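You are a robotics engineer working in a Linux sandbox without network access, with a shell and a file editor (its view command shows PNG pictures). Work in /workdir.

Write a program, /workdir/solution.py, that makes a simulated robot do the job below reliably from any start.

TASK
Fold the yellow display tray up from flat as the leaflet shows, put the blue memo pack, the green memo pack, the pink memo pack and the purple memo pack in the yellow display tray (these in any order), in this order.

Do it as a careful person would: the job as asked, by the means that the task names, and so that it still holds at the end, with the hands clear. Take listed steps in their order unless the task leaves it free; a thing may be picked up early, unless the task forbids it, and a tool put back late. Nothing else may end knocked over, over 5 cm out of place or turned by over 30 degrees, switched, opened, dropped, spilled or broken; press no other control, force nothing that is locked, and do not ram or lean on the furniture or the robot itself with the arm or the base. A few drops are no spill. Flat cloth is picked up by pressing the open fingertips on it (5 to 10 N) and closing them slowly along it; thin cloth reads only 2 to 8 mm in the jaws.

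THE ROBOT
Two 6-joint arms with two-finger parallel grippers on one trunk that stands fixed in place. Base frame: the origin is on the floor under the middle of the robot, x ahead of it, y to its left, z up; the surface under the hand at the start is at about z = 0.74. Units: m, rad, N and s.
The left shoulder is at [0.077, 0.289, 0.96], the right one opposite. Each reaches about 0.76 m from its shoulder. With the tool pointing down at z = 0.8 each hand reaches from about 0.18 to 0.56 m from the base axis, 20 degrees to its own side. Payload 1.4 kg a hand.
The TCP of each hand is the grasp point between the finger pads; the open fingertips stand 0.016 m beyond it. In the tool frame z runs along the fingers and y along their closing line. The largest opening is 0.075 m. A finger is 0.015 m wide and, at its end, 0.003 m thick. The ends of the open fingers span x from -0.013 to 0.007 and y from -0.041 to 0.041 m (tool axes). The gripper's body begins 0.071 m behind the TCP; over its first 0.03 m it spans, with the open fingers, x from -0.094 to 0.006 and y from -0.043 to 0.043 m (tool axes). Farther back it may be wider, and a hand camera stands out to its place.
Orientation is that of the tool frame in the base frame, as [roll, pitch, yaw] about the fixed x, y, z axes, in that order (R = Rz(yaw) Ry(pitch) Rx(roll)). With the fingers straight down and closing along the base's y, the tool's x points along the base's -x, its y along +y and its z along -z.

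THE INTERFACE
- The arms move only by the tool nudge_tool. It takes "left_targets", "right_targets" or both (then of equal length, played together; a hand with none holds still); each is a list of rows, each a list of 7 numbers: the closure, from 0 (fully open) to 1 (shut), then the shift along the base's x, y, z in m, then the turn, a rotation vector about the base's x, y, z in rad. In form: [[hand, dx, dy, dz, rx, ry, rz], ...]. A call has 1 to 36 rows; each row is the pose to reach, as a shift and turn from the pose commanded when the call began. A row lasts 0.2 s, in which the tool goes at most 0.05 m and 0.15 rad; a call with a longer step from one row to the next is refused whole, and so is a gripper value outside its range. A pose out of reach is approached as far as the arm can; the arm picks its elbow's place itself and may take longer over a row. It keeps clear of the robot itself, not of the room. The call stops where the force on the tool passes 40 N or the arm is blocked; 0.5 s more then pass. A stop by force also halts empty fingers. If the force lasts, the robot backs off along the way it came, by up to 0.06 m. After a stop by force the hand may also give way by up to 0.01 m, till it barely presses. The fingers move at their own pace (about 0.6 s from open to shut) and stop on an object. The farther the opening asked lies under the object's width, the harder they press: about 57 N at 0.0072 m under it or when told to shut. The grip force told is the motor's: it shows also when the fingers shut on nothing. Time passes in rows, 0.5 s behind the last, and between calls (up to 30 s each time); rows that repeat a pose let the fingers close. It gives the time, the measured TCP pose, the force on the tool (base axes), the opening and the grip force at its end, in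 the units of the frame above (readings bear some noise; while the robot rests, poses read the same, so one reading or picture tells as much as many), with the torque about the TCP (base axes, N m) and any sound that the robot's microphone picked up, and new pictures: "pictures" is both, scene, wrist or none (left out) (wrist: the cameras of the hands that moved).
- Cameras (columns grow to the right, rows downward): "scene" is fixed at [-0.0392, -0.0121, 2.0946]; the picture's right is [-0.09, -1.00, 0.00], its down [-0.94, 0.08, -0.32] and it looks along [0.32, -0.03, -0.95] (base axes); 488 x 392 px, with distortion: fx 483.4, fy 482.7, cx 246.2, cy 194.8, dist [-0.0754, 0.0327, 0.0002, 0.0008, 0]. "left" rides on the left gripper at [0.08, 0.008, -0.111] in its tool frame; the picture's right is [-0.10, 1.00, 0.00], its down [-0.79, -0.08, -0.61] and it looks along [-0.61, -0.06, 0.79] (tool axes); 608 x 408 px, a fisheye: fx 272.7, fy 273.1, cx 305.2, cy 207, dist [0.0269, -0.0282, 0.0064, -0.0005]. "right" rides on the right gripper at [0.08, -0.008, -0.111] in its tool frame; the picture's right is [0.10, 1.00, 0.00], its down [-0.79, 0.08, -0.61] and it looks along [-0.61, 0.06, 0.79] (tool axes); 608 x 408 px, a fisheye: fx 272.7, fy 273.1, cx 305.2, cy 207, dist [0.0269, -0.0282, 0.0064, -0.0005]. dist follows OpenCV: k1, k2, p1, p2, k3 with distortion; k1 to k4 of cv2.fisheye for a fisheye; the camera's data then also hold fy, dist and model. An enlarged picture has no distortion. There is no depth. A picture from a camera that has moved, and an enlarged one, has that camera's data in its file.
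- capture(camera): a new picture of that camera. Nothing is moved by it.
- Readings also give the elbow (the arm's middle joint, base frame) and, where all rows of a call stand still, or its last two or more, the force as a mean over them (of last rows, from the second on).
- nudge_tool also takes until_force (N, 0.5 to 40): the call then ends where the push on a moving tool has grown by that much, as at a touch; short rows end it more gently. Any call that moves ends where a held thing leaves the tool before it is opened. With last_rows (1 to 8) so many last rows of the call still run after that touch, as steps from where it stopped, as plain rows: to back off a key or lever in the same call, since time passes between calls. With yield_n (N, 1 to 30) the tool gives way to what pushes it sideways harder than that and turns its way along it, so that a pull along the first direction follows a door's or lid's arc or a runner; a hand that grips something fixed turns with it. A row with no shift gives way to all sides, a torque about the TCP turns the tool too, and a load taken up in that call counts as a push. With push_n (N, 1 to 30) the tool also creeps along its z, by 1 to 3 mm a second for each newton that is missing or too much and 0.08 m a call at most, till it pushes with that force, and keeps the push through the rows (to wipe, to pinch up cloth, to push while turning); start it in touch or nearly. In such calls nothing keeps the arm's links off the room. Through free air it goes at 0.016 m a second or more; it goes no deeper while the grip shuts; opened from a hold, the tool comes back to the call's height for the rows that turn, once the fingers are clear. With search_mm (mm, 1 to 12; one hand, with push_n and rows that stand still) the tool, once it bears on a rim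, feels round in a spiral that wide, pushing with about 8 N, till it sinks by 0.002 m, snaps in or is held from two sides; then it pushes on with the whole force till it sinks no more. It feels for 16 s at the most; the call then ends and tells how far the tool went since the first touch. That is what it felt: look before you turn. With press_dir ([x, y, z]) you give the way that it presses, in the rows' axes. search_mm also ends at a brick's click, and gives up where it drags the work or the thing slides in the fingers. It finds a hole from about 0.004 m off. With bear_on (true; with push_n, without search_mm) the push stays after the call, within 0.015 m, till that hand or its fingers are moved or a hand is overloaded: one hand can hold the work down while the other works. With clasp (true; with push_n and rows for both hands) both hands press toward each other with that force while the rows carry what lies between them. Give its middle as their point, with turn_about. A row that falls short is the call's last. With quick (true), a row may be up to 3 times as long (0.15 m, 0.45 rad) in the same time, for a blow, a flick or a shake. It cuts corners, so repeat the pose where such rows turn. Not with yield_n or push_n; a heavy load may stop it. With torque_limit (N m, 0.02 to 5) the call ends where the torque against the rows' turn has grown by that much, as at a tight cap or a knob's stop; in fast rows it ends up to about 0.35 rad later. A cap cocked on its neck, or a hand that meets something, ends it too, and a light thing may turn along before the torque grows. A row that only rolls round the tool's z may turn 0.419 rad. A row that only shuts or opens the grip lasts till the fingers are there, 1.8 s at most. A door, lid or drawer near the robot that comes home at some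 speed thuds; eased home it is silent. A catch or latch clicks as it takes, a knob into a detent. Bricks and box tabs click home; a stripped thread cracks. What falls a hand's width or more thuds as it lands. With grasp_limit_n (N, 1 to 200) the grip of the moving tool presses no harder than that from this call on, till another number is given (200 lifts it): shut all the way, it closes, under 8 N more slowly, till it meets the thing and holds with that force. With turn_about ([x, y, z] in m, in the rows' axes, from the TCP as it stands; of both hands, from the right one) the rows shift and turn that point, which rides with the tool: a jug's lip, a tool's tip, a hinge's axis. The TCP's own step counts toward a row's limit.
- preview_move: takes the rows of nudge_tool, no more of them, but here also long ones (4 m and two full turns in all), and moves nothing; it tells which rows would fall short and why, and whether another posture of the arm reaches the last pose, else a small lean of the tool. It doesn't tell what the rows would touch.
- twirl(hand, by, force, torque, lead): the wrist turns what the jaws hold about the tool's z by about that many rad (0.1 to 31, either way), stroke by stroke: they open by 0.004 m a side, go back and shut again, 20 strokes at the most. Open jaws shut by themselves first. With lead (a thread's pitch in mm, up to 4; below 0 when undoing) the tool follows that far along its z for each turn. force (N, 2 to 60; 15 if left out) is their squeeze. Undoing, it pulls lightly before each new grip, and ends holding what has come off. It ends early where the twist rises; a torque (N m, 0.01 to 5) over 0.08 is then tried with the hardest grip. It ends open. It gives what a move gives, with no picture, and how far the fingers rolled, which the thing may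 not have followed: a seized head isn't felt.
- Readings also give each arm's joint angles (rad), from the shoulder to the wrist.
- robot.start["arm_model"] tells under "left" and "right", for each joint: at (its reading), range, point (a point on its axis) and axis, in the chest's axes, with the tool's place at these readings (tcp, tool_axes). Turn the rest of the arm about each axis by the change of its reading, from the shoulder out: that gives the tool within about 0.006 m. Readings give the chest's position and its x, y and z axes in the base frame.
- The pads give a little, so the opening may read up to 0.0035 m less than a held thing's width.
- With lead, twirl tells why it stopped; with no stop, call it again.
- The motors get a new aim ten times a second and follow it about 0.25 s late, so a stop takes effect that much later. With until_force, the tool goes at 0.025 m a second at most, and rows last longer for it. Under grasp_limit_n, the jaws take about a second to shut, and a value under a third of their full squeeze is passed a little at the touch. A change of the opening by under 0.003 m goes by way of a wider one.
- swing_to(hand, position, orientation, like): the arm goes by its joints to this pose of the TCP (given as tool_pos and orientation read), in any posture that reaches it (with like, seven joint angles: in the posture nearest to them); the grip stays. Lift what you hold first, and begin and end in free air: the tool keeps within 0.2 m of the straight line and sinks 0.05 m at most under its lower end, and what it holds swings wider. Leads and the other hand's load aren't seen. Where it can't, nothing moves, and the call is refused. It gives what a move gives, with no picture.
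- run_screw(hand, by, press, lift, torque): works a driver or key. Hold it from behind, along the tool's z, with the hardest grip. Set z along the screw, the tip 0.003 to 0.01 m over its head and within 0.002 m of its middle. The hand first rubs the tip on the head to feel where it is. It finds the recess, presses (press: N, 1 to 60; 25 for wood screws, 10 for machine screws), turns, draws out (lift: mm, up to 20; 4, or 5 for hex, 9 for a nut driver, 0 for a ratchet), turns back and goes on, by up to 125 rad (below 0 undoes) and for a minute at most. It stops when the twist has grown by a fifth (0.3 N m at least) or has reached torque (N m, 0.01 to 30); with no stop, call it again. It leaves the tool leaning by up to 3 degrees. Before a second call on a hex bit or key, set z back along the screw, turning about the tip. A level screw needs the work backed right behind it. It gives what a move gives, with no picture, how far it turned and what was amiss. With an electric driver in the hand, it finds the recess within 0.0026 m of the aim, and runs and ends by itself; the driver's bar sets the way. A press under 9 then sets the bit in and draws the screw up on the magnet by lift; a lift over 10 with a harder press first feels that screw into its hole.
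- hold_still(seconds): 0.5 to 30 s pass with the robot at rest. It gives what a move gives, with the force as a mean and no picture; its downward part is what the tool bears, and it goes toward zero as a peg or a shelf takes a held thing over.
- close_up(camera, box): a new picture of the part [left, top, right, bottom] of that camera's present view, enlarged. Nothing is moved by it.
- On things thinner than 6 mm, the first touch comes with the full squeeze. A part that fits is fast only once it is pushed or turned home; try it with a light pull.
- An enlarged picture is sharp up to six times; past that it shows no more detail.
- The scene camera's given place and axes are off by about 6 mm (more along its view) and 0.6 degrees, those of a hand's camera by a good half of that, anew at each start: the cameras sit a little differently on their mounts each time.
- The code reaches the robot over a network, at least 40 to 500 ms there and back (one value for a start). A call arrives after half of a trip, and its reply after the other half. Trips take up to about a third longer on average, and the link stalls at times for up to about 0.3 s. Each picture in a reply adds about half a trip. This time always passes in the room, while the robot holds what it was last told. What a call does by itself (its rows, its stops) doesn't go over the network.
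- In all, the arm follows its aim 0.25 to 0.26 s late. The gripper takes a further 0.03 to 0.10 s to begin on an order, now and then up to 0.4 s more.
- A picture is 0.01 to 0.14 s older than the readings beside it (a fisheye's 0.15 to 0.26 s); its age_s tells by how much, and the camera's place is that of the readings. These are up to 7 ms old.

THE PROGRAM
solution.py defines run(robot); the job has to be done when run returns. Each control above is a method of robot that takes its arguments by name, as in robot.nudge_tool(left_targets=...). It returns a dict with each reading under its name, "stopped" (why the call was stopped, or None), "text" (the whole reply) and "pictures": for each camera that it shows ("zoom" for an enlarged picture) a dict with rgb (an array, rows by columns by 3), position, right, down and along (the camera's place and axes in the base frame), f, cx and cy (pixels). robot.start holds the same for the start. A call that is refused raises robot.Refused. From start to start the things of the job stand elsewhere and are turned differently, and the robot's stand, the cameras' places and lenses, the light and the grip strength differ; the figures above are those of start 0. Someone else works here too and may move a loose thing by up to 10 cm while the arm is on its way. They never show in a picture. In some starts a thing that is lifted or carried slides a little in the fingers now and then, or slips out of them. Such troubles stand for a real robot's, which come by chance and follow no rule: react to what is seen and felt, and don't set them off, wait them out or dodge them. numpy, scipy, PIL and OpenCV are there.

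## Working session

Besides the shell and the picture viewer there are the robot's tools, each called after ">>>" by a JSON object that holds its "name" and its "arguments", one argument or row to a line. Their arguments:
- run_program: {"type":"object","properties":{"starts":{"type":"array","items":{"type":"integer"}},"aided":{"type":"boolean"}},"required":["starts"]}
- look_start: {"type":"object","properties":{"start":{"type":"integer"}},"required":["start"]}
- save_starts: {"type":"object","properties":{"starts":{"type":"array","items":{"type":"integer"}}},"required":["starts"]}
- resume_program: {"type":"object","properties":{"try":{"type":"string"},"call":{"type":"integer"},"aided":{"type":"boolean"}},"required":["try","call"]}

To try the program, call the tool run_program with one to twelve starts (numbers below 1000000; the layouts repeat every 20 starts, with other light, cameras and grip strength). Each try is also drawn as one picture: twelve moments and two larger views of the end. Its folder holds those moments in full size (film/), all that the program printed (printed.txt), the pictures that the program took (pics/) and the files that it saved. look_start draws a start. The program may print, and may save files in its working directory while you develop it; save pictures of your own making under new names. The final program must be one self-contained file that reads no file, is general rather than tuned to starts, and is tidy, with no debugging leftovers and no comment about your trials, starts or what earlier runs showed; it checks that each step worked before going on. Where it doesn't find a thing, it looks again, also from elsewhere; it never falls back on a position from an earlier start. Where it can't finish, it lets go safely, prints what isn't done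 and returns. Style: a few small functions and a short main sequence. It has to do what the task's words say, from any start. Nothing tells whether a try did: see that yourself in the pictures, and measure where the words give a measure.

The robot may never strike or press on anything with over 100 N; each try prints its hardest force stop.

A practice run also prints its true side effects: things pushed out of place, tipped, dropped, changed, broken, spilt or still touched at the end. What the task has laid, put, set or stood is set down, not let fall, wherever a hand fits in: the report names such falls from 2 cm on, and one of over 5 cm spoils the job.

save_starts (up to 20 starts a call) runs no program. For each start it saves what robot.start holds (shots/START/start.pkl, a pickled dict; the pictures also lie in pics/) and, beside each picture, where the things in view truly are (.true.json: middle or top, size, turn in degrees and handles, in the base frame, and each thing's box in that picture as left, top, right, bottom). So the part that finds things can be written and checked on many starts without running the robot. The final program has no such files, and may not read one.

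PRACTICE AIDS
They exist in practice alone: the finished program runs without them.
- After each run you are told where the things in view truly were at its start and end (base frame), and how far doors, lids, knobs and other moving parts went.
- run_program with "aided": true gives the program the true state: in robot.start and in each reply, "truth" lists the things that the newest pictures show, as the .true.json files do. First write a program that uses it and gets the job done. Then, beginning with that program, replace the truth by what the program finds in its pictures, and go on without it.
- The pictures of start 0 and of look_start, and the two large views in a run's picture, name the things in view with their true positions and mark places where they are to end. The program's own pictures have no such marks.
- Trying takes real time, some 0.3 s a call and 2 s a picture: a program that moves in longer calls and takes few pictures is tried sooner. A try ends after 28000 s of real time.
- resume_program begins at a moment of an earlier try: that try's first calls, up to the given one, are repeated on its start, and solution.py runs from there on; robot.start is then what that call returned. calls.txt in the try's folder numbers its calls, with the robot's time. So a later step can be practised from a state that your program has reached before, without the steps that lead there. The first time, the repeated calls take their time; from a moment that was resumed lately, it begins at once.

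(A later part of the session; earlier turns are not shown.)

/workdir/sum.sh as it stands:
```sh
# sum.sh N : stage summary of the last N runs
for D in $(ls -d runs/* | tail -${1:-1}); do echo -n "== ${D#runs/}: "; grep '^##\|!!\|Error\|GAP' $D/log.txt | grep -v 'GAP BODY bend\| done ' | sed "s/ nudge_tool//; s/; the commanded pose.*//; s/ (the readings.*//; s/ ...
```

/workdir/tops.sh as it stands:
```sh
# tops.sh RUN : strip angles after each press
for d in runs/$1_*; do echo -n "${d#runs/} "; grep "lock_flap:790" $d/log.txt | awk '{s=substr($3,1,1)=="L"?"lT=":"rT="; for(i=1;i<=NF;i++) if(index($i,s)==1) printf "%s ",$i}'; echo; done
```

>>> {"name": "run_program", "arguments": {
  "starts": [202,205,206,213,214,216,217,219],
  "aided": true
}}

```text
start 202: the program ran to its end; ended at 1008 s after 395 calls; force stops 1, the hardest at 40 N; side effects: none; picture: runs/073_start202/film.png
truly, at the start (base frame, m): yellow display tray middle [0.411, -0.002, 0.741], turned -99.0 degrees; blue memo pack middle [0.431, 0.383, 0.754], turned 82.0 degrees; yellow display tray inside top [0.415, -0.003, 0.743], turned -99.0 degrees; green memo pack middle [0.429, 0.301, 0.754], turned -98.0 degrees; pink memo pack middle [0.424, -0.312, 0.754], turned -162.0 degrees; purple memo pack middle [0.709, -0.197, 0.754], turned -114.0 degrees; yellow display tray left front ear middle [0.317, 0.176, 0.741], turned to 0.0 degrees (shut 90.0, open 0.0); yellow display tray right front ear middle [0.265, -0.14, 0.741], turned to 0.0 degrees (shut 90.0, open 0.0); yellow display tray right outer wall middle [0.388, -0.142, 0.741], turned to 0.0 degrees (shut 90.0, open 0.0); yellow display tray right wall top middle [0.383, -0.169, 0.741], turned to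 0.0 degrees (shut 90.0, open 0.0); yellow display tray right inner wall middle [0.379, -0.196, 0.741], turned to 0.0 degrees (shut 90.0, open 0.0); yellow display tray front wall middle [0.289, 0.018, 0.741], turned to 0.0 degrees (shut 90.0, open 0.0); yellow display tray left outer wall middle [0.434, 0.139, 0.741], turned to 0.0 degrees (shut 90.0, open 0.0); yellow display tray left wall top middle [0.438, 0.166, 0.741], turned to 0.0 degrees (shut 90.0, open 0.0); yellow display tray left inner wall middle [0.443, 0.192, 0.741], turned to 0.0 degrees (shut 90.0, open 0.0); yellow display tray right back ear middle [0.505, -0.179, 0.741], turned to 0.0 degrees (shut 90.0, open 0.0)
truly, at the end (base frame, m): yellow display tray middle [0.378, 0.006, 0.741], turned -88.0 degrees; blue memo pack middle [0.414, 0.062, 0.757], turned 2.0 degrees; yellow display tray inside top [0.382, 0.007, 0.743], turned -88.0 degrees; green memo pack middle [0.336, 0.062, 0.757], turned -178.0 degrees; pink memo pack middle [0.416, -0.045, 0.757], turned 1.0 degrees; purple memo pack middle [0.332, -0.047, 0.757], turned 2.0 degrees; yellow display tray left wall top middle [0.374, 0.122, 0.789], turned to 94.7 degrees (shut 90.0, open 0.0); yellow display tray right wall top middle [0.381, -0.109, 0.79], turned to 85.7 degrees (shut 90.0, open 0.0); yellow display tray left outer wall middle [0.374, 0.125, 0.766], turned to 89.4 degrees (shut 90.0, open 0.0); yellow display tray left back ear middle [0.429, 0.123, 0.765], turned to 89.7 degrees (shut 90.0, open 0.0); yellow display tray right outer wall middle [0.381, -0.112, 0.766], turned to 89.4 degrees (shut 90.0, open 0.0); yellow display tray left inner wall middle [0.374, 0.118, 0.765], turned to 84.4 degrees (shut 90.0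, open 0.0); yellow display tray right back ear middle [0.435, -0.107, 0.765], turned to 89.7 degrees (shut 90.0, open 0.0); yellow display tray right inner wall middle [0.381, -0.105, 0.766], turned to 93.4 degrees (shut 90.0, open 0.0); yellow display tray left front ear middle [0.319, 0.12, 0.767], turned to 89.7 degrees (shut 90.0, open 0.0); yellow display tray right front ear middle [0.325, -0.11, 0.767], turned to 89.7 degrees (shut 90.0, open 0.0)
truly, parts that move: yellow display tray left front ear turns from 90 (shut) to 0 (open) degrees: 0 at the start, -8.5 to 146.4 on the way, 89.7 at the end; yellow display tray right front ear turns from 90 (shut) to 0 (open) degrees: 0 at the start, -8.5 to 145.5 on the way, 89.7 at the end; yellow display tray right outer wall turns from 90 (shut) to 0 (open) degrees: 0 at the start, 0 to 91.6 on the way, 89.4 at the end; yellow display tray right wall top turns from 90 (shut) to 0 (open) degrees: 0 at the start, -0.2 to 99.1 on the way, 85.7 at the end; yellow display tray right inner wall turns from 90 (shut) to 0 (open) degrees: 0 at the start, 0 to 109.9 on the way, 93.4 at the end; yellow display tray front wall turns from 90 (shut) to 0 (open) degrees: 0 at the start, 0 to 129.7 on the way, 86.2 at the end; yellow display tray left outer wall turns from 90 (shut) to 0 (open) degrees: 0 at the start, -2.4 to 91.6 on the way, 89.4 at the end; yellow display tray left wall top turns from 90 (shut) to 0 (open) degrees: 0 at the start, -0.2 to 99.9 on the way, 94.7 at the end

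start 205: the program ran to its end; ended at 1036 s after 378 calls; force stops 0; side effects: none; picture: runs/073_start205/film.png
truly, at the start (base frame, m): yellow display tray middle [0.338, -0.1, 0.741], turned 80.0 degrees; blue memo pack middle [0.252, 0.253, 0.754], turned -101.0 degrees; yellow display tray inside top [0.334, -0.1, 0.743], turned 80.0 degrees; green memo pack middle [0.432, 0.32, 0.754], turned -21.0 degrees; pink memo pack middle [0.258, -0.434, 0.754], turned -56.0 degrees; purple memo pack middle [0.451, -0.444, 0.754], turned 73.0 degrees; yellow display tray right back ear middle [0.247, 0.078, 0.741], turned to 0.0 degrees (shut 90.0, open 0.0); yellow display tray left front ear middle [0.43, -0.279, 0.741], turned to 0.0 degrees (shut 90.0, open 0.0); yellow display tray left inner wall middle [0.303, -0.294, 0.741], turned to 0.0 degrees (shut 90.0, open 0.0); yellow display tray left wall top middle [0.308, -0.268, 0.741], turned to 0.0 degrees (shut 90.0, open 0.0); yellow display tray left outer wall middle [0.313, -0.241, 0.741], turned to 0.0 degrees (shut 90.0, open 0.0); yellow display tray right outer wall middle [0.364, 0.04, 0.741], turned to 0.0 degrees (shut 90.0, open 0.0); yellow display tray right wall top middle [0.368, 0.067, 0.741], turned to 0.0 degrees (shut 90.0, open 0.0); yellow display tray right inner wall middle [0.373, 0.093, 0.741], turned to 0.0 degrees (shut 90.0, open 0.0); yellow display tray back wall middle [0.217, -0.079, 0.741], turned to 0.0 degrees (shut 90.0, open 0.0); yellow display tray left back ear middle [0.19, -0.236, 0.741], turned to 0.0 degrees (shut 90.0, open 0.0)
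truly, at the end (base frame, m): yellow display tray middle [0.365, 0.006, 0.741], turned 89.0 degrees; blue memo pack middle [0.408, 0.059, 0.757], turned 179.0 degrees; yellow display tray inside top [0.361, 0.006, 0.743], turned 89.0 degrees; green memo pack middle [0.326, 0.065, 0.757], turned 178.0 degrees; pink memo pack middle [0.321, -0.045, 0.757], turned -1.0 degrees; purple memo pack middle [0.401, -0.048, 0.757], turned 179.0 degrees; yellow display tray right wall top middle [0.367, 0.121, 0.789], turned to 94.7 degrees (shut 90.0, open 0.0); yellow display tray left wall top middle [0.363, -0.109, 0.789], turned to 94.8 degrees (shut 90.0, open 0.0); yellow display tray right outer wall middle [0.367, 0.124, 0.766], turned to 89.4 degrees (shut 90.0, open 0.0); yellow display tray right front ear middle [0.422, 0.12, 0.765], turned to 89.7 degrees (shut 90.0, open 0.0); yellow display tray right inner wall middle [0.367, 0.117, 0.765], turned to 84.5 degrees (shut 90.0, open 0.0); yellow display tray left front ear middle [0.417, -0.11, 0.765], turned to 89.7 degrees (shut 90.0, open 0.0); yellow display tray left outer wall middle [0.363, -0.113, 0.766], turned to 89.4 degrees (shut 90.0, open 0.0); yellow display tray left inner wall middle [0.363, -0.105, 0.765], turned to 84.3 degrees (shut 90.0, open 0.0); yellow display tray right back ear middle [0.311, 0.122, 0.767], turned to 89.7 degrees (shut 90.0, open 0.0); yellow display tray left back ear middle [0.307, -0.108, 0.767], turned to 89.7 degrees (shut 90.0, open 0.0)
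truly, parts that move: yellow display tray right back ear turns from 90 (shut) to 0 (open) degrees: 0 at the start, -1.3 to 141 on the way, 89.7 at the end; yellow display tray left front ear turns from 90 (shut) to 0 (open) degrees: 0 at the start, -2 to 165.3 on the way, 89.7 at the end; yellow display tray left inner wall turns from 90 (shut) to 0 (open) degrees: 0 at the start, -0.1 to 107.8 on the way, 84.3 at the end; yellow display tray left wall top turns from 90 (shut) to 0 (open) degrees: 0 at the start, -0.5 to 99.9 on the way, 94.8 at the end; yellow display tray left outer wall turns from 90 (shut) to 0 (open) degrees: 0 at the start, 0 to 92.6 on the way, 89.4 at the end; yellow display tray right outer wall turns from 90 (shut) to 0 (open) degrees: 0 at the start, 0 to 91.1 on the way, 89.4 at the end; yellow display tray right wall top turns from 90 (shut) to 0 (open) degrees: 0 at the start, -0.2 to 99.3 on the way, 94.7 at the end; yellow display tray right inner wall turns from 90 (shut) to 0 (open) degrees: 0 at the start, 0 to 109.5 on the way, 84.5 at the end

start 206: the program ran to its end; ended at 1710 s after 677 calls; force stops 0; side effects: none; picture: runs/073_start206/film.png
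truly, at the start (base frame, m): yellow display tray middle [0.412, -0.182, 0.741], turned 113.0 degrees; blue memo pack middle [0.422, 0.198, 0.754], turned 139.0 degrees; yellow display tray inside top [0.408, -0.184, 0.743], turned 113.0 degrees; green memo pack middle [0.627, 0.207, 0.754], turned -144.0 degrees; pink memo pack middle [0.508, -0.473, 0.754], turned 4.0 degrees; purple memo pack middle [0.695, -0.434, 0.754], turned 37.0 degrees; yellow display tray right inner wall middle [0.334, -0.002, 0.741], turned to 0.0 degrees (shut 90.0, open 0.0); yellow display tray right wall top middle [0.344, -0.026, 0.741], turned to 0.0 degrees (shut 90.0, open 0.0); yellow display tray right outer wall middle [0.355, -0.052, 0.741], turned to 0.0 degrees (shut 90.0, open 0.0); yellow display tray right back ear middle [0.237, -0.084, 0.741], turned to 0.0 degrees (shut 90.0, open 0.0); yellow display tray left back ear middle [0.364, -0.377, 0.741], turned to 0.0 degrees (shut 90.0, open 0.0); yellow display tray right front ear middle [0.46, 0.013, 0.741], turned to 0.0 degrees (shut 90.0, open 0.0); yellow display tray back wall middle [0.299, -0.231, 0.741], turned to 0.0 degrees (shut 90.0, open 0.0); yellow display tray left outer wall middle [0.468, -0.313, 0.741], turned to 0.0 degrees (shut 90.0, open 0.0); yellow display tray left wall top middle [0.479, -0.338, 0.741], turned to 0.0 degrees (shut 90.0, open 0.0); yellow display tray left inner wall middle [0.49, -0.363, 0.741], turned to 0.0 degrees (shut 90.0, open 0.0)
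truly, at the end (base frame, m): yellow display tray middle [0.367, 0.01, 0.741], turned 91.0 degrees; blue memo pack middle [0.404, 0.061, 0.757], turned 2.0 degrees; yellow display tray inside top [0.363, 0.01, 0.743], turned 91.0 degrees; green memo pack middle [0.462, 0.369, 0.754], turned -143.0 degrees; pink memo pack middle [0.508, -0.473, 0.754], turned 4.0 degrees; purple memo pack middle [0.695, -0.434, 0.754], turned 37.0 degrees; yellow display tray right front ear middle [0.419, 0.126, 0.765], turned to 89.7 degrees (shut 90.0, open 0.0); yellow display tray right wall top middle [0.365, 0.125, 0.79], turned to 87.0 degrees (shut 90.0, open 0.0); yellow display tray right outer wall middle [0.365, 0.128, 0.766], turned to 89.4 degrees (shut 90.0, open 0.0); yellow display tray right inner wall middle [0.365, 0.121, 0.766], turned to 92.1 degrees (shut 90.0, open 0.0); yellow display tray left wall top middle [0.369, -0.105, 0.79], turned to 87.8 degrees (shut 90.0, open 0.0); yellow display tray front wall middle [0.467, 0.012, 0.766], turned to 88.6 degrees (shut 90.0, open 0.0); yellow display tray left outer wall middle [0.369, -0.109, 0.766], turned to 89.4 degrees (shut 90.0, open 0.0); yellow display tray left front ear middle [0.424, -0.104, 0.765], turned to 89.7 degrees (shut 90.0, open 0.0); yellow display tray left inner wall middle [0.369, -0.101, 0.766], turned to 91.3 degrees (shut 90.0, open 0.0); yellow display tray left back ear middle [0.314, -0.106, 0.767], turned to 89.7 degrees (shut 90.0, open 0.0)
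truly, parts that move: yellow display tray right inner wall turns from 90 (shut) to 0 (open) degrees: 0 at the start, -0.2 to 110.3 on the way, 92.1 at the end; yellow display tray right wall top turns from 90 (shut) to 0 (open) degrees: 0 at the start, -0.6 to 99.6 on the way, 87 at the end; yellow display tray right outer wall turns from 90 (shut) to 0 (open) degrees: 0 at the start, -0.4 to 94.6 on the way, 89.4 at the end; yellow display tray right back ear turns from 90 (shut) to 0 (open) degrees: 0 at the start, -10.5 to 152.8 on the way, 89.7 at the end; yellow display tray left back ear turns from 90 (shut) to 0 (open) degrees: 0 at the start, -10.5 to 147.4 on the way, 89.7 at the end; yellow display tray right front ear turns from 90 (shut) to 0 (open) degrees: 0 at the start, -0.2 to 168 on the way, 89.7 at the end; yellow display tray back wall turns from 90 (shut) to 0 (open) degrees: 0 at the start, 0 to 135.8 on the way, 86.1 at the end; yellow display tray left outer wall turns from 90 (shut) to 0 (open) degrees: 0 at the start, -0.1 to 92.1 on the way, 89.4 at the end
Not done, nor what comes after it: put the packs in the tray (the fingers did not get round the pack)

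start 213: the program ran to its end; ended at 994 s after 375 calls; force stops 2, the hardest at 40 N; side effects: none; picture: runs/073_start213/film.png
truly, at the start (base frame, m): yellow display tray middle [0.34, -0.095, 0.741], turned -93.0 degrees; blue memo pack middle [0.216, 0.253, 0.754], turned -63.0 degrees; yellow display tray inside top [0.344, -0.095, 0.743], turned -93.0 degrees; green memo pack middle [0.412, 0.216, 0.754], turned 27.0 degrees; pink memo pack middle [0.252, -0.363, 0.754], turned 63.0 degrees; purple memo pack middle [0.506, -0.39, 0.754], turned 173.0 degrees; yellow display tray right inner wall middle [0.33, -0.292, 0.741], turned to 0.0 degrees (shut 90.0, open 0.0); yellow display tray right wall top middle [0.331, -0.265, 0.741], turned to 0.0 degrees (shut 90.0, open 0.0); yellow display tray right outer wall middle [0.333, -0.237, 0.741], turned to 0.0 degrees (shut 90.0, open 0.0); yellow display tray left front ear middle [0.227, 0.071, 0.741], turned to 0.0 degrees (shut 90.0, open 0.0); yellow display tray left outer wall middle [0.348, 0.047, 0.741], turned to 0.0 degrees (shut 90.0, open 0.0); yellow display tray left wall top middle [0.349, 0.075, 0.741], turned to 0.0 degrees (shut 90.0, open 0.0); yellow display tray left inner wall middle [0.351, 0.101, 0.741], turned to 0.0 degrees (shut 90.0, open 0.0); yellow display tray right back ear middle [0.453, -0.261, 0.741], turned to 0.0 degrees (shut 90.0, open 0.0); yellow display tray front wall middle [0.217, -0.088, 0.741], turned to 0.0 degrees (shut 90.0, open 0.0); yellow display tray right front ear middle [0.21, -0.248, 0.741], turned to 0.0 degrees (shut 90.0, open 0.0)
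truly, at the end (base frame, m): yellow display tray middle [0.347, 0.001, 0.741], turned -88.0 degrees; blue memo pack middle [0.382, 0.057, 0.757], turned -178.0 degrees; yellow display tray inside top [0.351, 0.001, 0.743], turned -88.0 degrees; green memo pack middle [0.307, 0.05, 0.757], turned 2.0 degrees; pink memo pack middle [0.387, -0.049, 0.757], turned -177.0 degrees; purple memo pack middle [0.303, -0.054, 0.757], turned -178.0 degrees; yellow display tray left wall top middle [0.343, 0.116, 0.79], turned to 81.9 degrees (shut 90.0, open 0.0); yellow display tray right wall top middle [0.351, -0.115, 0.79], turned to 88.7 degrees (shut 90.0, open 0.0); yellow display tray left back ear middle [0.397, 0.118, 0.766], turned to 89.7 degrees (shut 90.0, open 0.0); yellow display tray left outer wall middle [0.342, 0.119, 0.766], turned to 89.4 degrees (shut 90.0, open 0.0); yellow display tray right outer wall middle [0.351, -0.118, 0.766], turned to 89.4 degrees (shut 90.0, open 0.0); yellow display tray left inner wall middle [0.343, 0.112, 0.767], turned to 97.2 degrees (shut 90.0, open 0.0); yellow display tray right back ear middle [0.406, -0.112, 0.766], turned to 89.7 degrees (shut 90.0, open 0.0); yellow display tray right inner wall middle [0.351, -0.111, 0.766], turned to 90.4 degrees (shut 90.0, open 0.0); yellow display tray left front ear middle [0.287, 0.113, 0.767], turned to 89.7 degrees (shut 90.0, open 0.0); yellow display tray right front ear middle [0.296, -0.117, 0.767], turned to 89.7 degrees (shut 90.0, open 0.0)
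truly, parts that move: yellow display tray right inner wall turns from 90 (shut) to 0 (open) degrees: 0 at the start, 0 to 109.7 on the way, 90.4 at the end; yellow display tray right wall top turns from 90 (shut) to 0 (open) degrees: 0 at the start, -0.4 to 99.9 on the way, 88.7 at the end; yellow display tray right outer wall turns from 90 (shut) to 0 (open) degrees: 0 at the start, -0.1 to 92.6 on the way, 89.4 at the end; yellow display tray left front ear turns from 90 (shut) to 0 (open) degrees: 0 at the start, -9.6 to 149.8 on the way, 89.7 at the end; yellow display tray left outer wall turns from 90 (shut) to 0 (open) degrees: 0 at the start, 0 to 90.8 on the way, 89.4 at the end; yellow display tray left wall top turns from 90 (shut) to 0 (open) degrees: 0 at the start, -0.1 to 99.6 on the way, 81.9 at the end; yellow display tray left inner wall turns from 90 (shut) to 0 (open) degrees: 0 at the start, 0 to 110.5 on the way, 97.2 at the end; yellow display tray right back ear turns from 90 (shut) to 0 (open) degrees: 0 at the start, 0 to 157.4 on the way, 89.7 at the end

start 214: the program ran to its end; ended at 1354 s after 494 calls; force stops 3, the hardest at 40 N; side effects: none; picture: runs/073_start214/film.png
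truly, at the start (base frame, m): yellow display tray middle [0.366, -0.047, 0.741], turned -86.0 degrees; blue memo pack middle [0.229, 0.263, 0.754], turned 170.0 degrees; yellow display tray inside top [0.37, -0.046, 0.743], turned -86.0 degrees; green memo pack middle [0.359, 0.269, 0.754], turned -1.0 degrees; pink memo pack middle [0.38, -0.482, 0.754], turned -112.0 degrees; purple memo pack middle [0.214, -0.38, 0.754], turned 129.0 degrees; yellow display tray right outer wall middle [0.375, -0.189, 0.741], turned to 0.0 degrees (shut 90.0, open 0.0); yellow display tray right wall top middle [0.377, -0.216, 0.741], turned to 0.0 degrees (shut 90.0, open 0.0); yellow display tray right inner wall middle [0.379, -0.243, 0.741], turned to 0.0 degrees (shut 90.0, open 0.0); yellow display tray right front ear middle [0.255, -0.214, 0.741], turned to 0.0 degrees (shut 90.0, open 0.0); yellow display tray left front ear middle [0.233, 0.105, 0.741], turned to 0.0 degrees (shut 90.0, open 0.0); yellow display tray left outer wall middle [0.356, 0.096, 0.741], turned to 0.0 degrees (shut 90.0, open 0.0); yellow display tray right back ear middle [0.498, -0.198, 0.741], turned to 0.0 degrees (shut 90.0, open 0.0); yellow display tray front wall middle [0.243, -0.055, 0.741], turned to 0.0 degrees (shut 90.0, open 0.0); yellow display tray left wall top middle [0.354, 0.123, 0.741], turned to 0.0 degrees (shut 90.0, open 0.0); yellow display tray left inner wall middle [0.352, 0.15, 0.741], turned to 0.0 degrees (shut 90.0, open 0.0)
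truly, at the end (base frame, m): yellow display tray middle [0.357, 0.012, 0.741], turned -88.0 degrees; blue memo pack middle [0.396, 0.067, 0.757], turned 1.0 degrees; yellow display tray inside top [0.361, 0.012, 0.743], turned -88.0 degrees; green memo pack middle [0.315, 0.067, 0.757], turned -179.0 degrees; pink memo pack middle [0.397, -0.042, 0.757], turned 1.0 degrees; purple memo pack middle [0.318, -0.043, 0.757], turned -178.0 degrees; yellow display tray left wall top middle [0.353, 0.128, 0.789], turned to 94.7 degrees (shut 90.0, open 0.0); yellow display tray left outer wall middle [0.353, 0.131, 0.766], turned to 89.4 degrees (shut 90.0, open 0.0); yellow display tray right wall top middle [0.361, -0.103, 0.789], turned to 94.8 degrees (shut 90.0, open 0.0); yellow display tray left back ear middle [0.408, 0.129, 0.765], turned to 89.7 degrees (shut 90.0, open 0.0); yellow display tray left inner wall middle [0.353, 0.124, 0.765], turned to 84.4 degrees (shut 90.0, open 0.0); yellow display tray left front ear middle [0.298, 0.126, 0.767], turned to 89.7 degrees (shut 90.0, open 0.0); yellow display tray right outer wall middle [0.361, -0.106, 0.766], turned to 89.4 degrees (shut 90.0, open 0.0); yellow display tray right back ear middle [0.415, -0.101, 0.765], turned to 89.7 degrees (shut 90.0, open 0.0); yellow display tray right inner wall middle [0.36, -0.099, 0.765], turned to 84.3 degrees (shut 90.0, open 0.0); yellow display tray right front ear middle [0.305, -0.104, 0.767], turned to 89.7 degrees (shut 90.0, open 0.0)
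truly, parts that move: yellow display tray right outer wall turns from 90 (shut) to 0 (open) degrees: 0 at the start, 0 to 92.1 on the way, 89.4 at the end; yellow display tray right wall top turns from 90 (shut) to 0 (open) degrees: 0 at the start, -0.3 to 99.1 on the way, 94.8 at the end; yellow display tray right inner wall turns from 90 (shut) to 0 (open) degrees: 0 at the start, 0 to 109.3 on the way, 84.3 at the end; yellow display tray right front ear turns from 90 (shut) to 0 (open) degrees: 0 at the start, -1.7 to 141.1 on the way, 89.7 at the end; yellow display tray left front ear turns from 90 (shut) to 0 (open) degrees: 0 at the start, -1.1 to 147.8 on the way, 89.7 at the end; yellow display tray left outer wall turns from 90 (shut) to 0 (open) degrees: 0 at the start, 0 to 91.1 on the way, 89.4 at the end; yellow display tray right back ear turns from 90 (shut) to 0 (open) degrees: 0 at the start, -0.2 to 158.6 on the way, 89.7 at the end; yellow display tray front wall turns from 90 (shut) to 0 (open) degrees: 0 at the start, 0 to 134.5 on the way, 86 at the end

start 216: the program ran to its end; ended at 1044 s after 361 calls; force stops 2, the hardest at 40 N; side effects: none; picture: runs/073_start216/film.png
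truly, at the start (base frame, m): yellow display tray middle [0.447, 0.046, 0.741], turned -110.0 degrees; blue memo pack middle [0.389, 0.402, 0.754], turned 148.0 degrees; yellow display tray inside top [0.451, 0.045, 0.743], turned -110.0 degrees; green memo pack middle [0.572, 0.364, 0.754], turned 176.0 degrees; pink memo pack middle [0.42, -0.288, 0.754], turned 175.0 degrees; purple memo pack middle [0.597, -0.352, 0.754], turned 61.0 degrees; yellow display tray right front ear middle [0.278, -0.063, 0.741], turned to 0.0 degrees (shut 90.0, open 0.0); yellow display tray right inner wall middle [0.38, -0.139, 0.741], turned to 0.0 degrees (shut 90.0, open 0.0); yellow display tray right wall top middle [0.389, -0.113, 0.741], turned to 0.0 degrees (shut 90.0, open 0.0); yellow display tray right outer wall middle [0.398, -0.088, 0.741], turned to 0.0 degrees (shut 90.0, open 0.0); yellow display tray front wall middle [0.331, 0.088, 0.741], turned to 0.0 degrees (shut 90.0, open 0.0); yellow display tray left front ear middle [0.387, 0.238, 0.741], turned to 0.0 degrees (shut 90.0, open 0.0); yellow display tray right back ear middle [0.507, -0.145, 0.741], turned to 0.0 degrees (shut 90.0, open 0.0); yellow display tray left outer wall middle [0.495, 0.181, 0.741], turned to 0.0 degrees (shut 90.0, open 0.0); yellow display tray left wall top middle [0.505, 0.206, 0.741], turned to 0.0 degrees (shut 90.0, open 0.0); yellow display tray left inner wall middle [0.514, 0.232, 0.741], turned to 0.0 degrees (shut 90.0, open 0.0)
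truly, at the end (base frame, m): yellow display tray middle [0.371, -0.001, 0.741], turned -92.0 degrees; blue memo pack middle [0.416, 0.051, 0.757], turned -3.0 degrees; yellow display tray inside top [0.375, -0.001, 0.743], turned -92.0 degrees; green memo pack middle [0.336, 0.053, 0.757], turned -1.0 degrees; pink memo pack middle [0.411, -0.052, 0.757], turned 179.0 degrees; purple memo pack middle [0.328, -0.057, 0.757], turned 178.0 degrees; yellow display tray left wall top middle [0.375, 0.114, 0.79], turned to 79.7 degrees (shut 90.0, open 0.0); yellow display tray right wall top middle [0.367, -0.116, 0.79], turned to 80.5 degrees (shut 90.0, open 0.0); yellow display tray left outer wall middle [0.375, 0.118, 0.766], turned to 89.5 degrees (shut 90.0, open 0.0); yellow display tray left back ear middle [0.43, 0.112, 0.766], turned to 89.7 degrees (shut 90.0, open 0.0); yellow display tray left inner wall middle [0.375, 0.111, 0.767], turned to 99.3 degrees (shut 90.0, open 0.0); yellow display tray left front ear middle [0.32, 0.116, 0.767], turned to 89.7 degrees (shut 90.0, open 0.0); yellow display tray right outer wall middle [0.367, -0.119, 0.766], turned to 89.5 degrees (shut 90.0, open 0.0); yellow display tray right back ear middle [0.422, -0.118, 0.766], turned to 89.7 degrees (shut 90.0, open 0.0); yellow display tray right inner wall middle [0.367, -0.112, 0.767], turned to 98.5 degrees (shut 90.0, open 0.0); yellow display tray right front ear middle [0.311, -0.114, 0.767], turned to 89.7 degrees (shut 90.0, open 0.0)
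truly, parts that move: yellow display tray right front ear turns from 90 (shut) to 0 (open) degrees: 0 at the start, -5.2 to 144.2 on the way, 89.7 at the end; yellow display tray right inner wall turns from 90 (shut) to 0 (open) degrees: 0 at the start, 0 to 110 on the way, 98.5 at the end; yellow display tray right wall top turns from 90 (shut) to 0 (open) degrees: 0 at the start, -0.3 to 98.9 on the way, 80.5 at the end; yellow display tray right outer wall turns from 90 (shut) to 0 (open) degrees: 0 at the start, -2.3 to 91 on the way, 89.5 at the end; yellow display tray front wall turns from 90 (shut) to 0 (open) degrees: 0 at the start, 0 to 137.4 on the way, 86 at the end; yellow display tray left front ear turns from 90 (shut) to 0 (open) degrees: 0 at the start, -5.2 to 142.6 on the way, 89.7 at the end; yellow display tray right back ear turns from 90 (shut) to 0 (open) degrees: 0 at the start, -2.9 to 145 on the way, 89.7 at the end; yellow display tray left outer wall turns from 90 (shut) to 0 (open) degrees: 0 at the start, 0 to 90.9 on the way, 89.5 at the end

start 217: the program ran to its end; ended at 1012 s after 376 calls; force stops 0; side effects: none; picture: runs/073_start217/film.png
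truly, at the start (base frame, m): yellow display tray middle [0.307, -0.121, 0.741], turned -109.0 degrees; blue memo pack middle [0.265, 0.215, 0.754], turned 46.0 degrees; yellow display tray inside top [0.311, -0.123, 0.743], turned -109.0 degrees; green memo pack middle [0.364, 0.192, 0.754], turned 175.0 degrees; pink memo pack middle [0.236, -0.524, 0.754], turned 124.0 degrees; purple memo pack middle [0.466, -0.488, 0.754], turned -78.0 degrees; yellow display tray right back ear middle [0.37, -0.312, 0.741], turned to 0.0 degrees (shut 90.0, open 0.0); yellow display tray left outer wall middle [0.354, 0.013, 0.741], turned to 0.0 degrees (shut 90.0, open 0.0); yellow display tray left front ear middle [0.244, 0.07, 0.741], turned to 0.0 degrees (shut 90.0, open 0.0); yellow display tray right inner wall middle [0.243, -0.307, 0.741], turned to 0.0 degrees (shut 90.0, open 0.0); yellow display tray right wall top middle [0.252, -0.282, 0.741], turned to 0.0 degrees (shut 90.0, open 0.0); yellow display tray left wall top middle [0.363, 0.039, 0.741], turned to 0.0 degrees (shut 90.0, open 0.0); yellow display tray front wall middle [0.191, -0.081, 0.741], turned to 0.0 degrees (shut 90.0, open 0.0); yellow display tray right outer wall middle [0.26, -0.256, 0.741], turned to 0.0 degrees (shut 90.0, open 0.0); yellow display tray left inner wall middle [0.371, 0.065, 0.741], turned to 0.0 degrees (shut 90.0, open 0.0); yellow display tray back wall middle [0.423, -0.161, 0.741], turned to 0.0 degrees (shut 90.0, open 0.0)
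truly, at the end (base frame, m): yellow display tray middle [0.349, 0.001, 0.741], turned -89.0 degrees; blue memo pack middle [0.388, 0.053, 0.757], turned 1.0 degrees; yellow display tray inside top [0.353, 0.001, 0.743], turned -89.0 degrees; green memo pack middle [0.307, 0.058, 0.757], turned 1.0 degrees; pink memo pack middle [0.391, -0.05, 0.757], turned -178.0 degrees; purple memo pack middle [0.312, -0.053, 0.757], turned 2.0 degrees; yellow display tray left wall top middle [0.347, 0.116, 0.789], turned to 94.6 degrees (shut 90.0, open 0.0); yellow display tray left back ear middle [0.402, 0.117, 0.766], turned to 89.7 degrees (shut 90.0, open 0.0); yellow display tray right wall top middle [0.352, -0.115, 0.789], turned to 94.9 degrees (shut 90.0, open 0.0); yellow display tray left outer wall middle [0.347, 0.119, 0.766], turned to 89.4 degrees (shut 90.0, open 0.0); yellow display tray left inner wall middle [0.347, 0.112, 0.765], turned to 84.5 degrees (shut 90.0, open 0.0); yellow display tray right outer wall middle [0.352, -0.118, 0.766], turned to 89.4 degrees (shut 90.0, open 0.0); yellow display tray right back ear middle [0.407, -0.113, 0.766], turned to 89.7 degrees (shut 90.0, open 0.0); yellow display tray left front ear middle [0.291, 0.114, 0.767], turned to 89.7 degrees (shut 90.0, open 0.0); yellow display tray right inner wall middle [0.352, -0.111, 0.765], turned to 84.3 degrees (shut 90.0, open 0.0); yellow display tray right front ear middle [0.296, -0.116, 0.767], turned to 89.7 degrees (shut 90.0, open 0.0)
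truly, parts that move: yellow display tray right back ear turns from 90 (shut) to 0 (open) degrees: 0 at the start, 0 to 160 on the way, 89.7 at the end; yellow display tray left outer wall turns from 90 (shut) to 0 (open) degrees: 0 at the start, -0.1 to 91.1 on the way, 89.4 at the end; yellow display tray left front ear turns from 90 (shut) to 0 (open) degrees: 0 at the start, -3.2 to 150.5 on the way, 89.7 at the end; yellow display tray right inner wall turns from 90 (shut) to 0 (open) degrees: 0 at the start, 0 to 109.5 on the way, 84.3 at the end; yellow display tray right wall top turns from 90 (shut) to 0 (open) degrees: 0 at the start, -0.4 to 99.9 on the way, 94.9 at the end; yellow display tray left wall top turns from 90 (shut) to 0 (open) degrees: 0 at the start, -0.2 to 99.8 on the way, 94.6 at the end; yellow display tray front wall turns from 90 (shut) to 0 (open) degrees: 0 at the start, 0 to 136.2 on the way, 86.1 at the end; yellow display tray right outer wall turns from 90 (shut) to 0 (open) degrees: 0 at the start, -0.2 to 91.7 on the way, 89.4 at the end

start 219: the program ran to its end; ended at 863 s after 343 calls; force stops 0; side effects: none; picture: runs/073_start219/film.png
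truly, at the start (base frame, m): yellow display tray middle [0.382, -0.085, 0.741], turned -86.0 degrees; blue memo pack middle [0.282, 0.224, 0.754], turned 19.0 degrees; yellow display tray inside top [0.386, -0.085, 0.743], turned -86.0 degrees; green memo pack middle [0.382, 0.372, 0.754], turned 137.0 degrees; pink memo pack middle [0.294, -0.392, 0.754], turned -37.0 degrees; purple memo pack middle [0.451, -0.398, 0.754], turned 109.0 degrees; yellow display tray left front ear middle [0.249, 0.066, 0.741], turned to 0.0 degrees (shut 90.0, open 0.0); yellow display tray right front ear middle [0.272, -0.253, 0.741], turned to 0.0 degrees (shut 90.0, open 0.0); yellow display tray right outer wall middle [0.392, -0.227, 0.741], turned to 0.0 degrees (shut 90.0, open 0.0); yellow display tray right wall top middle [0.394, -0.255, 0.741], turned to 0.0 degrees (shut 90.0, open 0.0); yellow display tray right inner wall middle [0.396, -0.282, 0.741], turned to 0.0 degrees (shut 90.0, open 0.0); yellow display tray left wall top middle [0.37, 0.084, 0.741], turned to 0.0 degrees (shut 90.0, open 0.0); yellow display tray left outer wall middle [0.372, 0.057, 0.741], turned to 0.0 degrees (shut 90.0, open 0.0); yellow display tray left inner wall middle [0.368, 0.111, 0.741], turned to 0.0 degrees (shut 90.0, open 0.0); yellow display tray front wall middle [0.259, -0.094, 0.741], turned to 0.0 degrees (shut 90.0, open 0.0); yellow display tray right back ear middle [0.515, -0.236, 0.741], turned to 0.0 degrees (shut 90.0, open 0.0)
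truly, at the end (base frame, m): yellow display tray middle [0.377, 0.0, 0.741], turned -87.0 degrees; blue memo pack middle [0.411, 0.051, 0.757], turned 3.0 degrees; yellow display tray inside top [0.381, 0.001, 0.743], turned -87.0 degrees; green memo pack middle [0.33, 0.054, 0.757], turned 3.0 degrees; pink memo pack middle [0.337, -0.053, 0.757], turned 3.0 degrees; purple memo pack middle [0.42, -0.05, 0.757], turned -177.0 degrees; yellow display tray left wall top middle [0.371, 0.116, 0.789], turned to 94.7 degrees (shut 90.0, open 0.0); yellow display tray right wall top middle [0.382, -0.115, 0.789], turned to 94.8 degrees (shut 90.0, open 0.0); yellow display tray left outer wall middle [0.371, 0.119, 0.766], turned to 89.4 degrees (shut 90.0, open 0.0); yellow display tray left back ear middle [0.426, 0.118, 0.765], turned to 89.7 degrees (shut 90.0, open 0.0); yellow display tray right outer wall middle [0.382, -0.118, 0.766], turned to 89.4 degrees (shut 90.0, open 0.0); yellow display tray right back ear middle [0.437, -0.112, 0.765], turned to 89.7 degrees (shut 90.0, open 0.0); yellow display tray left inner wall middle [0.372, 0.112, 0.765], turned to 84.4 degrees (shut 90.0, open 0.0); yellow display tray right inner wall middle [0.382, -0.111, 0.765], turned to 84.3 degrees (shut 90.0, open 0.0); yellow display tray right front ear middle [0.327, -0.117, 0.767], turned to 89.7 degrees (shut 90.0, open 0.0); yellow display tray left front ear middle [0.316, 0.113, 0.767], turned to 89.7 degrees (shut 90.0, open 0.0)
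truly, parts that move: yellow display tray left front ear turns from 90 (shut) to 0 (open) degrees: 0 at the start, -8.5 to 154.7 on the way, 89.7 at the end; yellow display tray right front ear turns from 90 (shut) to 0 (open) degrees: 0 at the start, -8.5 to 143.3 on the way, 89.7 at the end; yellow display tray right outer wall turns from 90 (shut) to 0 (open) degrees: 0 at the start, -1.3 to 90.9 on the way, 89.4 at the end; yellow display tray right wall top turns from 90 (shut) to 0 (open) degrees: 0 at the start, -0.5 to 99 on the way, 94.8 at the end; yellow display tray right inner wall turns from 90 (shut) to 0 (open) degrees: 0 at the start, -0.1 to 109.3 on the way, 84.3 at the end; yellow display tray left wall top turns from 90 (shut) to 0 (open) degrees: 0 at the start, -0.2 to 99 on the way, 94.7 at the end; yellow display tray left outer wall turns from 90 (shut) to 0 (open) degrees: 0 at the start, 0 to 91.2 on the way, 89.4 at the end; yellow display tray left inner wall turns from 90 (shut) to 0 (open) degrees: 0 at the start, 0 to 110.3 on the way, 84.4 at the end
```

```bash
cd /workdir; sh sum.sh 8 | cut -c1-700; sh tops.sh 073
```

```text
== 073_start202: walls 20;walls 36;walls 54;102 ['r7 (right) 40 N;T('a hand ran into something');walls 151;ears-1 172;ears1 192;flap1 208;flap-1 224;240 ['r6 (left) left;244 cc;end1 249;265 ['r5 (right) left;268 cc;end-1 275;packs 298;packs 321;packs 344;packs 361;packs 384;
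== 073_start205: walls 20;walls 38;walls 56;walls 74;walls 136;ears-1 156;ears1 176;flap1 192;flap-1 208;226 cc;end1 233;249 ['r5 (right) left;254 cc;end-1 259;packs 282;packs 305;packs 328;packs 344;packs 367;
== 073_start206: walls 20;walls 38;walls 56;walls 118;walls 136;ears-1 157;ears1 177;flap1 193;flap-1 209;229 cc;end1 234;252 cc;end-1 259;packs 282;packs 301;T('the fingers did not get round the pack');T('the fingers did not get round the pack');T('the fingers did not get round the pack');T('the fingers did not get round the pack');T('the fingers did not get round the pack');T('the fingers did not get round the pack');T('the fingers did not get round the pack');T('the fingers did not get round the pack');T('the fingers did not get round the pack');T('the fingers did not get round the pack');T('the fingers did not get round the pack');T('the fingers did not get round the pack');T('the finger
== 073_start213: walls 20;walls 36;walls 54;74 ['r6 (right) 40 N;99 ['r7 (left) 40 N;walls 118;ears-1 138;ears1 158;flap1 174;flap-1 190;211 cc;end1 215;236 cc;end-1 240;packs 263;packs 286;packs 302;packs 325;packs 341;packs 364;
== 073_start214: walls 20;walls 37;walls 55;T('the ear is not between the fingers');102 ['r5 (left) 40 N;123 ['r12 (left) left;T('the ear slipped');145 ['r3 (left) 40 N;T('the ear is not between the fingers');168 ['r12 (left) left;T('the ear slipped');190 ['r4 (left) 40 N;T('the ear is not between the fingers');T('the ear is not between the fingers');walls 249;ears-1 269;ears1 289;flap1 305;flap-1 321;341 cc;end1 346;347 ['r5 (left) left;363 ['r5 (right) left;366 cc;end-1 373;packs 397;packs 421;packs 444;packs 460;packs 483;
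== 073_start216: walls 20;walls 38;58 ['r6 (right) 40 N;84 ['r6 (right) 40 N;walls 103;ears-1 123;ears1 143;flap1 159;flap-1 175;193 ['click, click', 'r15 (left) left;end1 200;221 cc;end-1 225;packs 248;packs 271;packs 287;packs 311;packs 327;packs 350;
== 073_start217: walls 20;walls 36;walls 54;walls 72;walls 134;ears-1 154;ears1 174;flap1 190;flap-1 206;226 cc;end1 231;247 ['r6 (right) left;251 cc;end-1 256;packs 279;packs 303;packs 319;packs 342;packs 365;
== 073_start219: walls 21;walls 39;walls 100;ears-1 121;ears1 141;flap1 157;flap-1 173;189 ['r5 (left) left;192 cc;end1 199;217 cc;end-1 224;packs 247;packs 270;packs 293;packs 309;packs 332;
073_start202 lT=95 lT=95 lT=95 rT=81 rT=81 rT=86 
073_start205 lT=79 lT=94 lT=95 rT=95 rT=95 rT=95 
073_start206 lT=86 lT=86 lT=88 rT=87 rT=88 rT=88 
073_start213 lT=80 lT=80 lT=82 rT=87 rT=87 rT=89 
073_start214 lT=94 lT=95 lT=95 rT=95 rT=95 rT=95 
073_start216 lT=80 lT=80 lT=80 rT=80 rT=80 rT=80 
073_start217 lT=85 lT=95 lT=95 rT=94 rT=95 rT=95 
073_start219 lT=94 lT=95 lT=95 rT=95 rT=95 rT=95 
```

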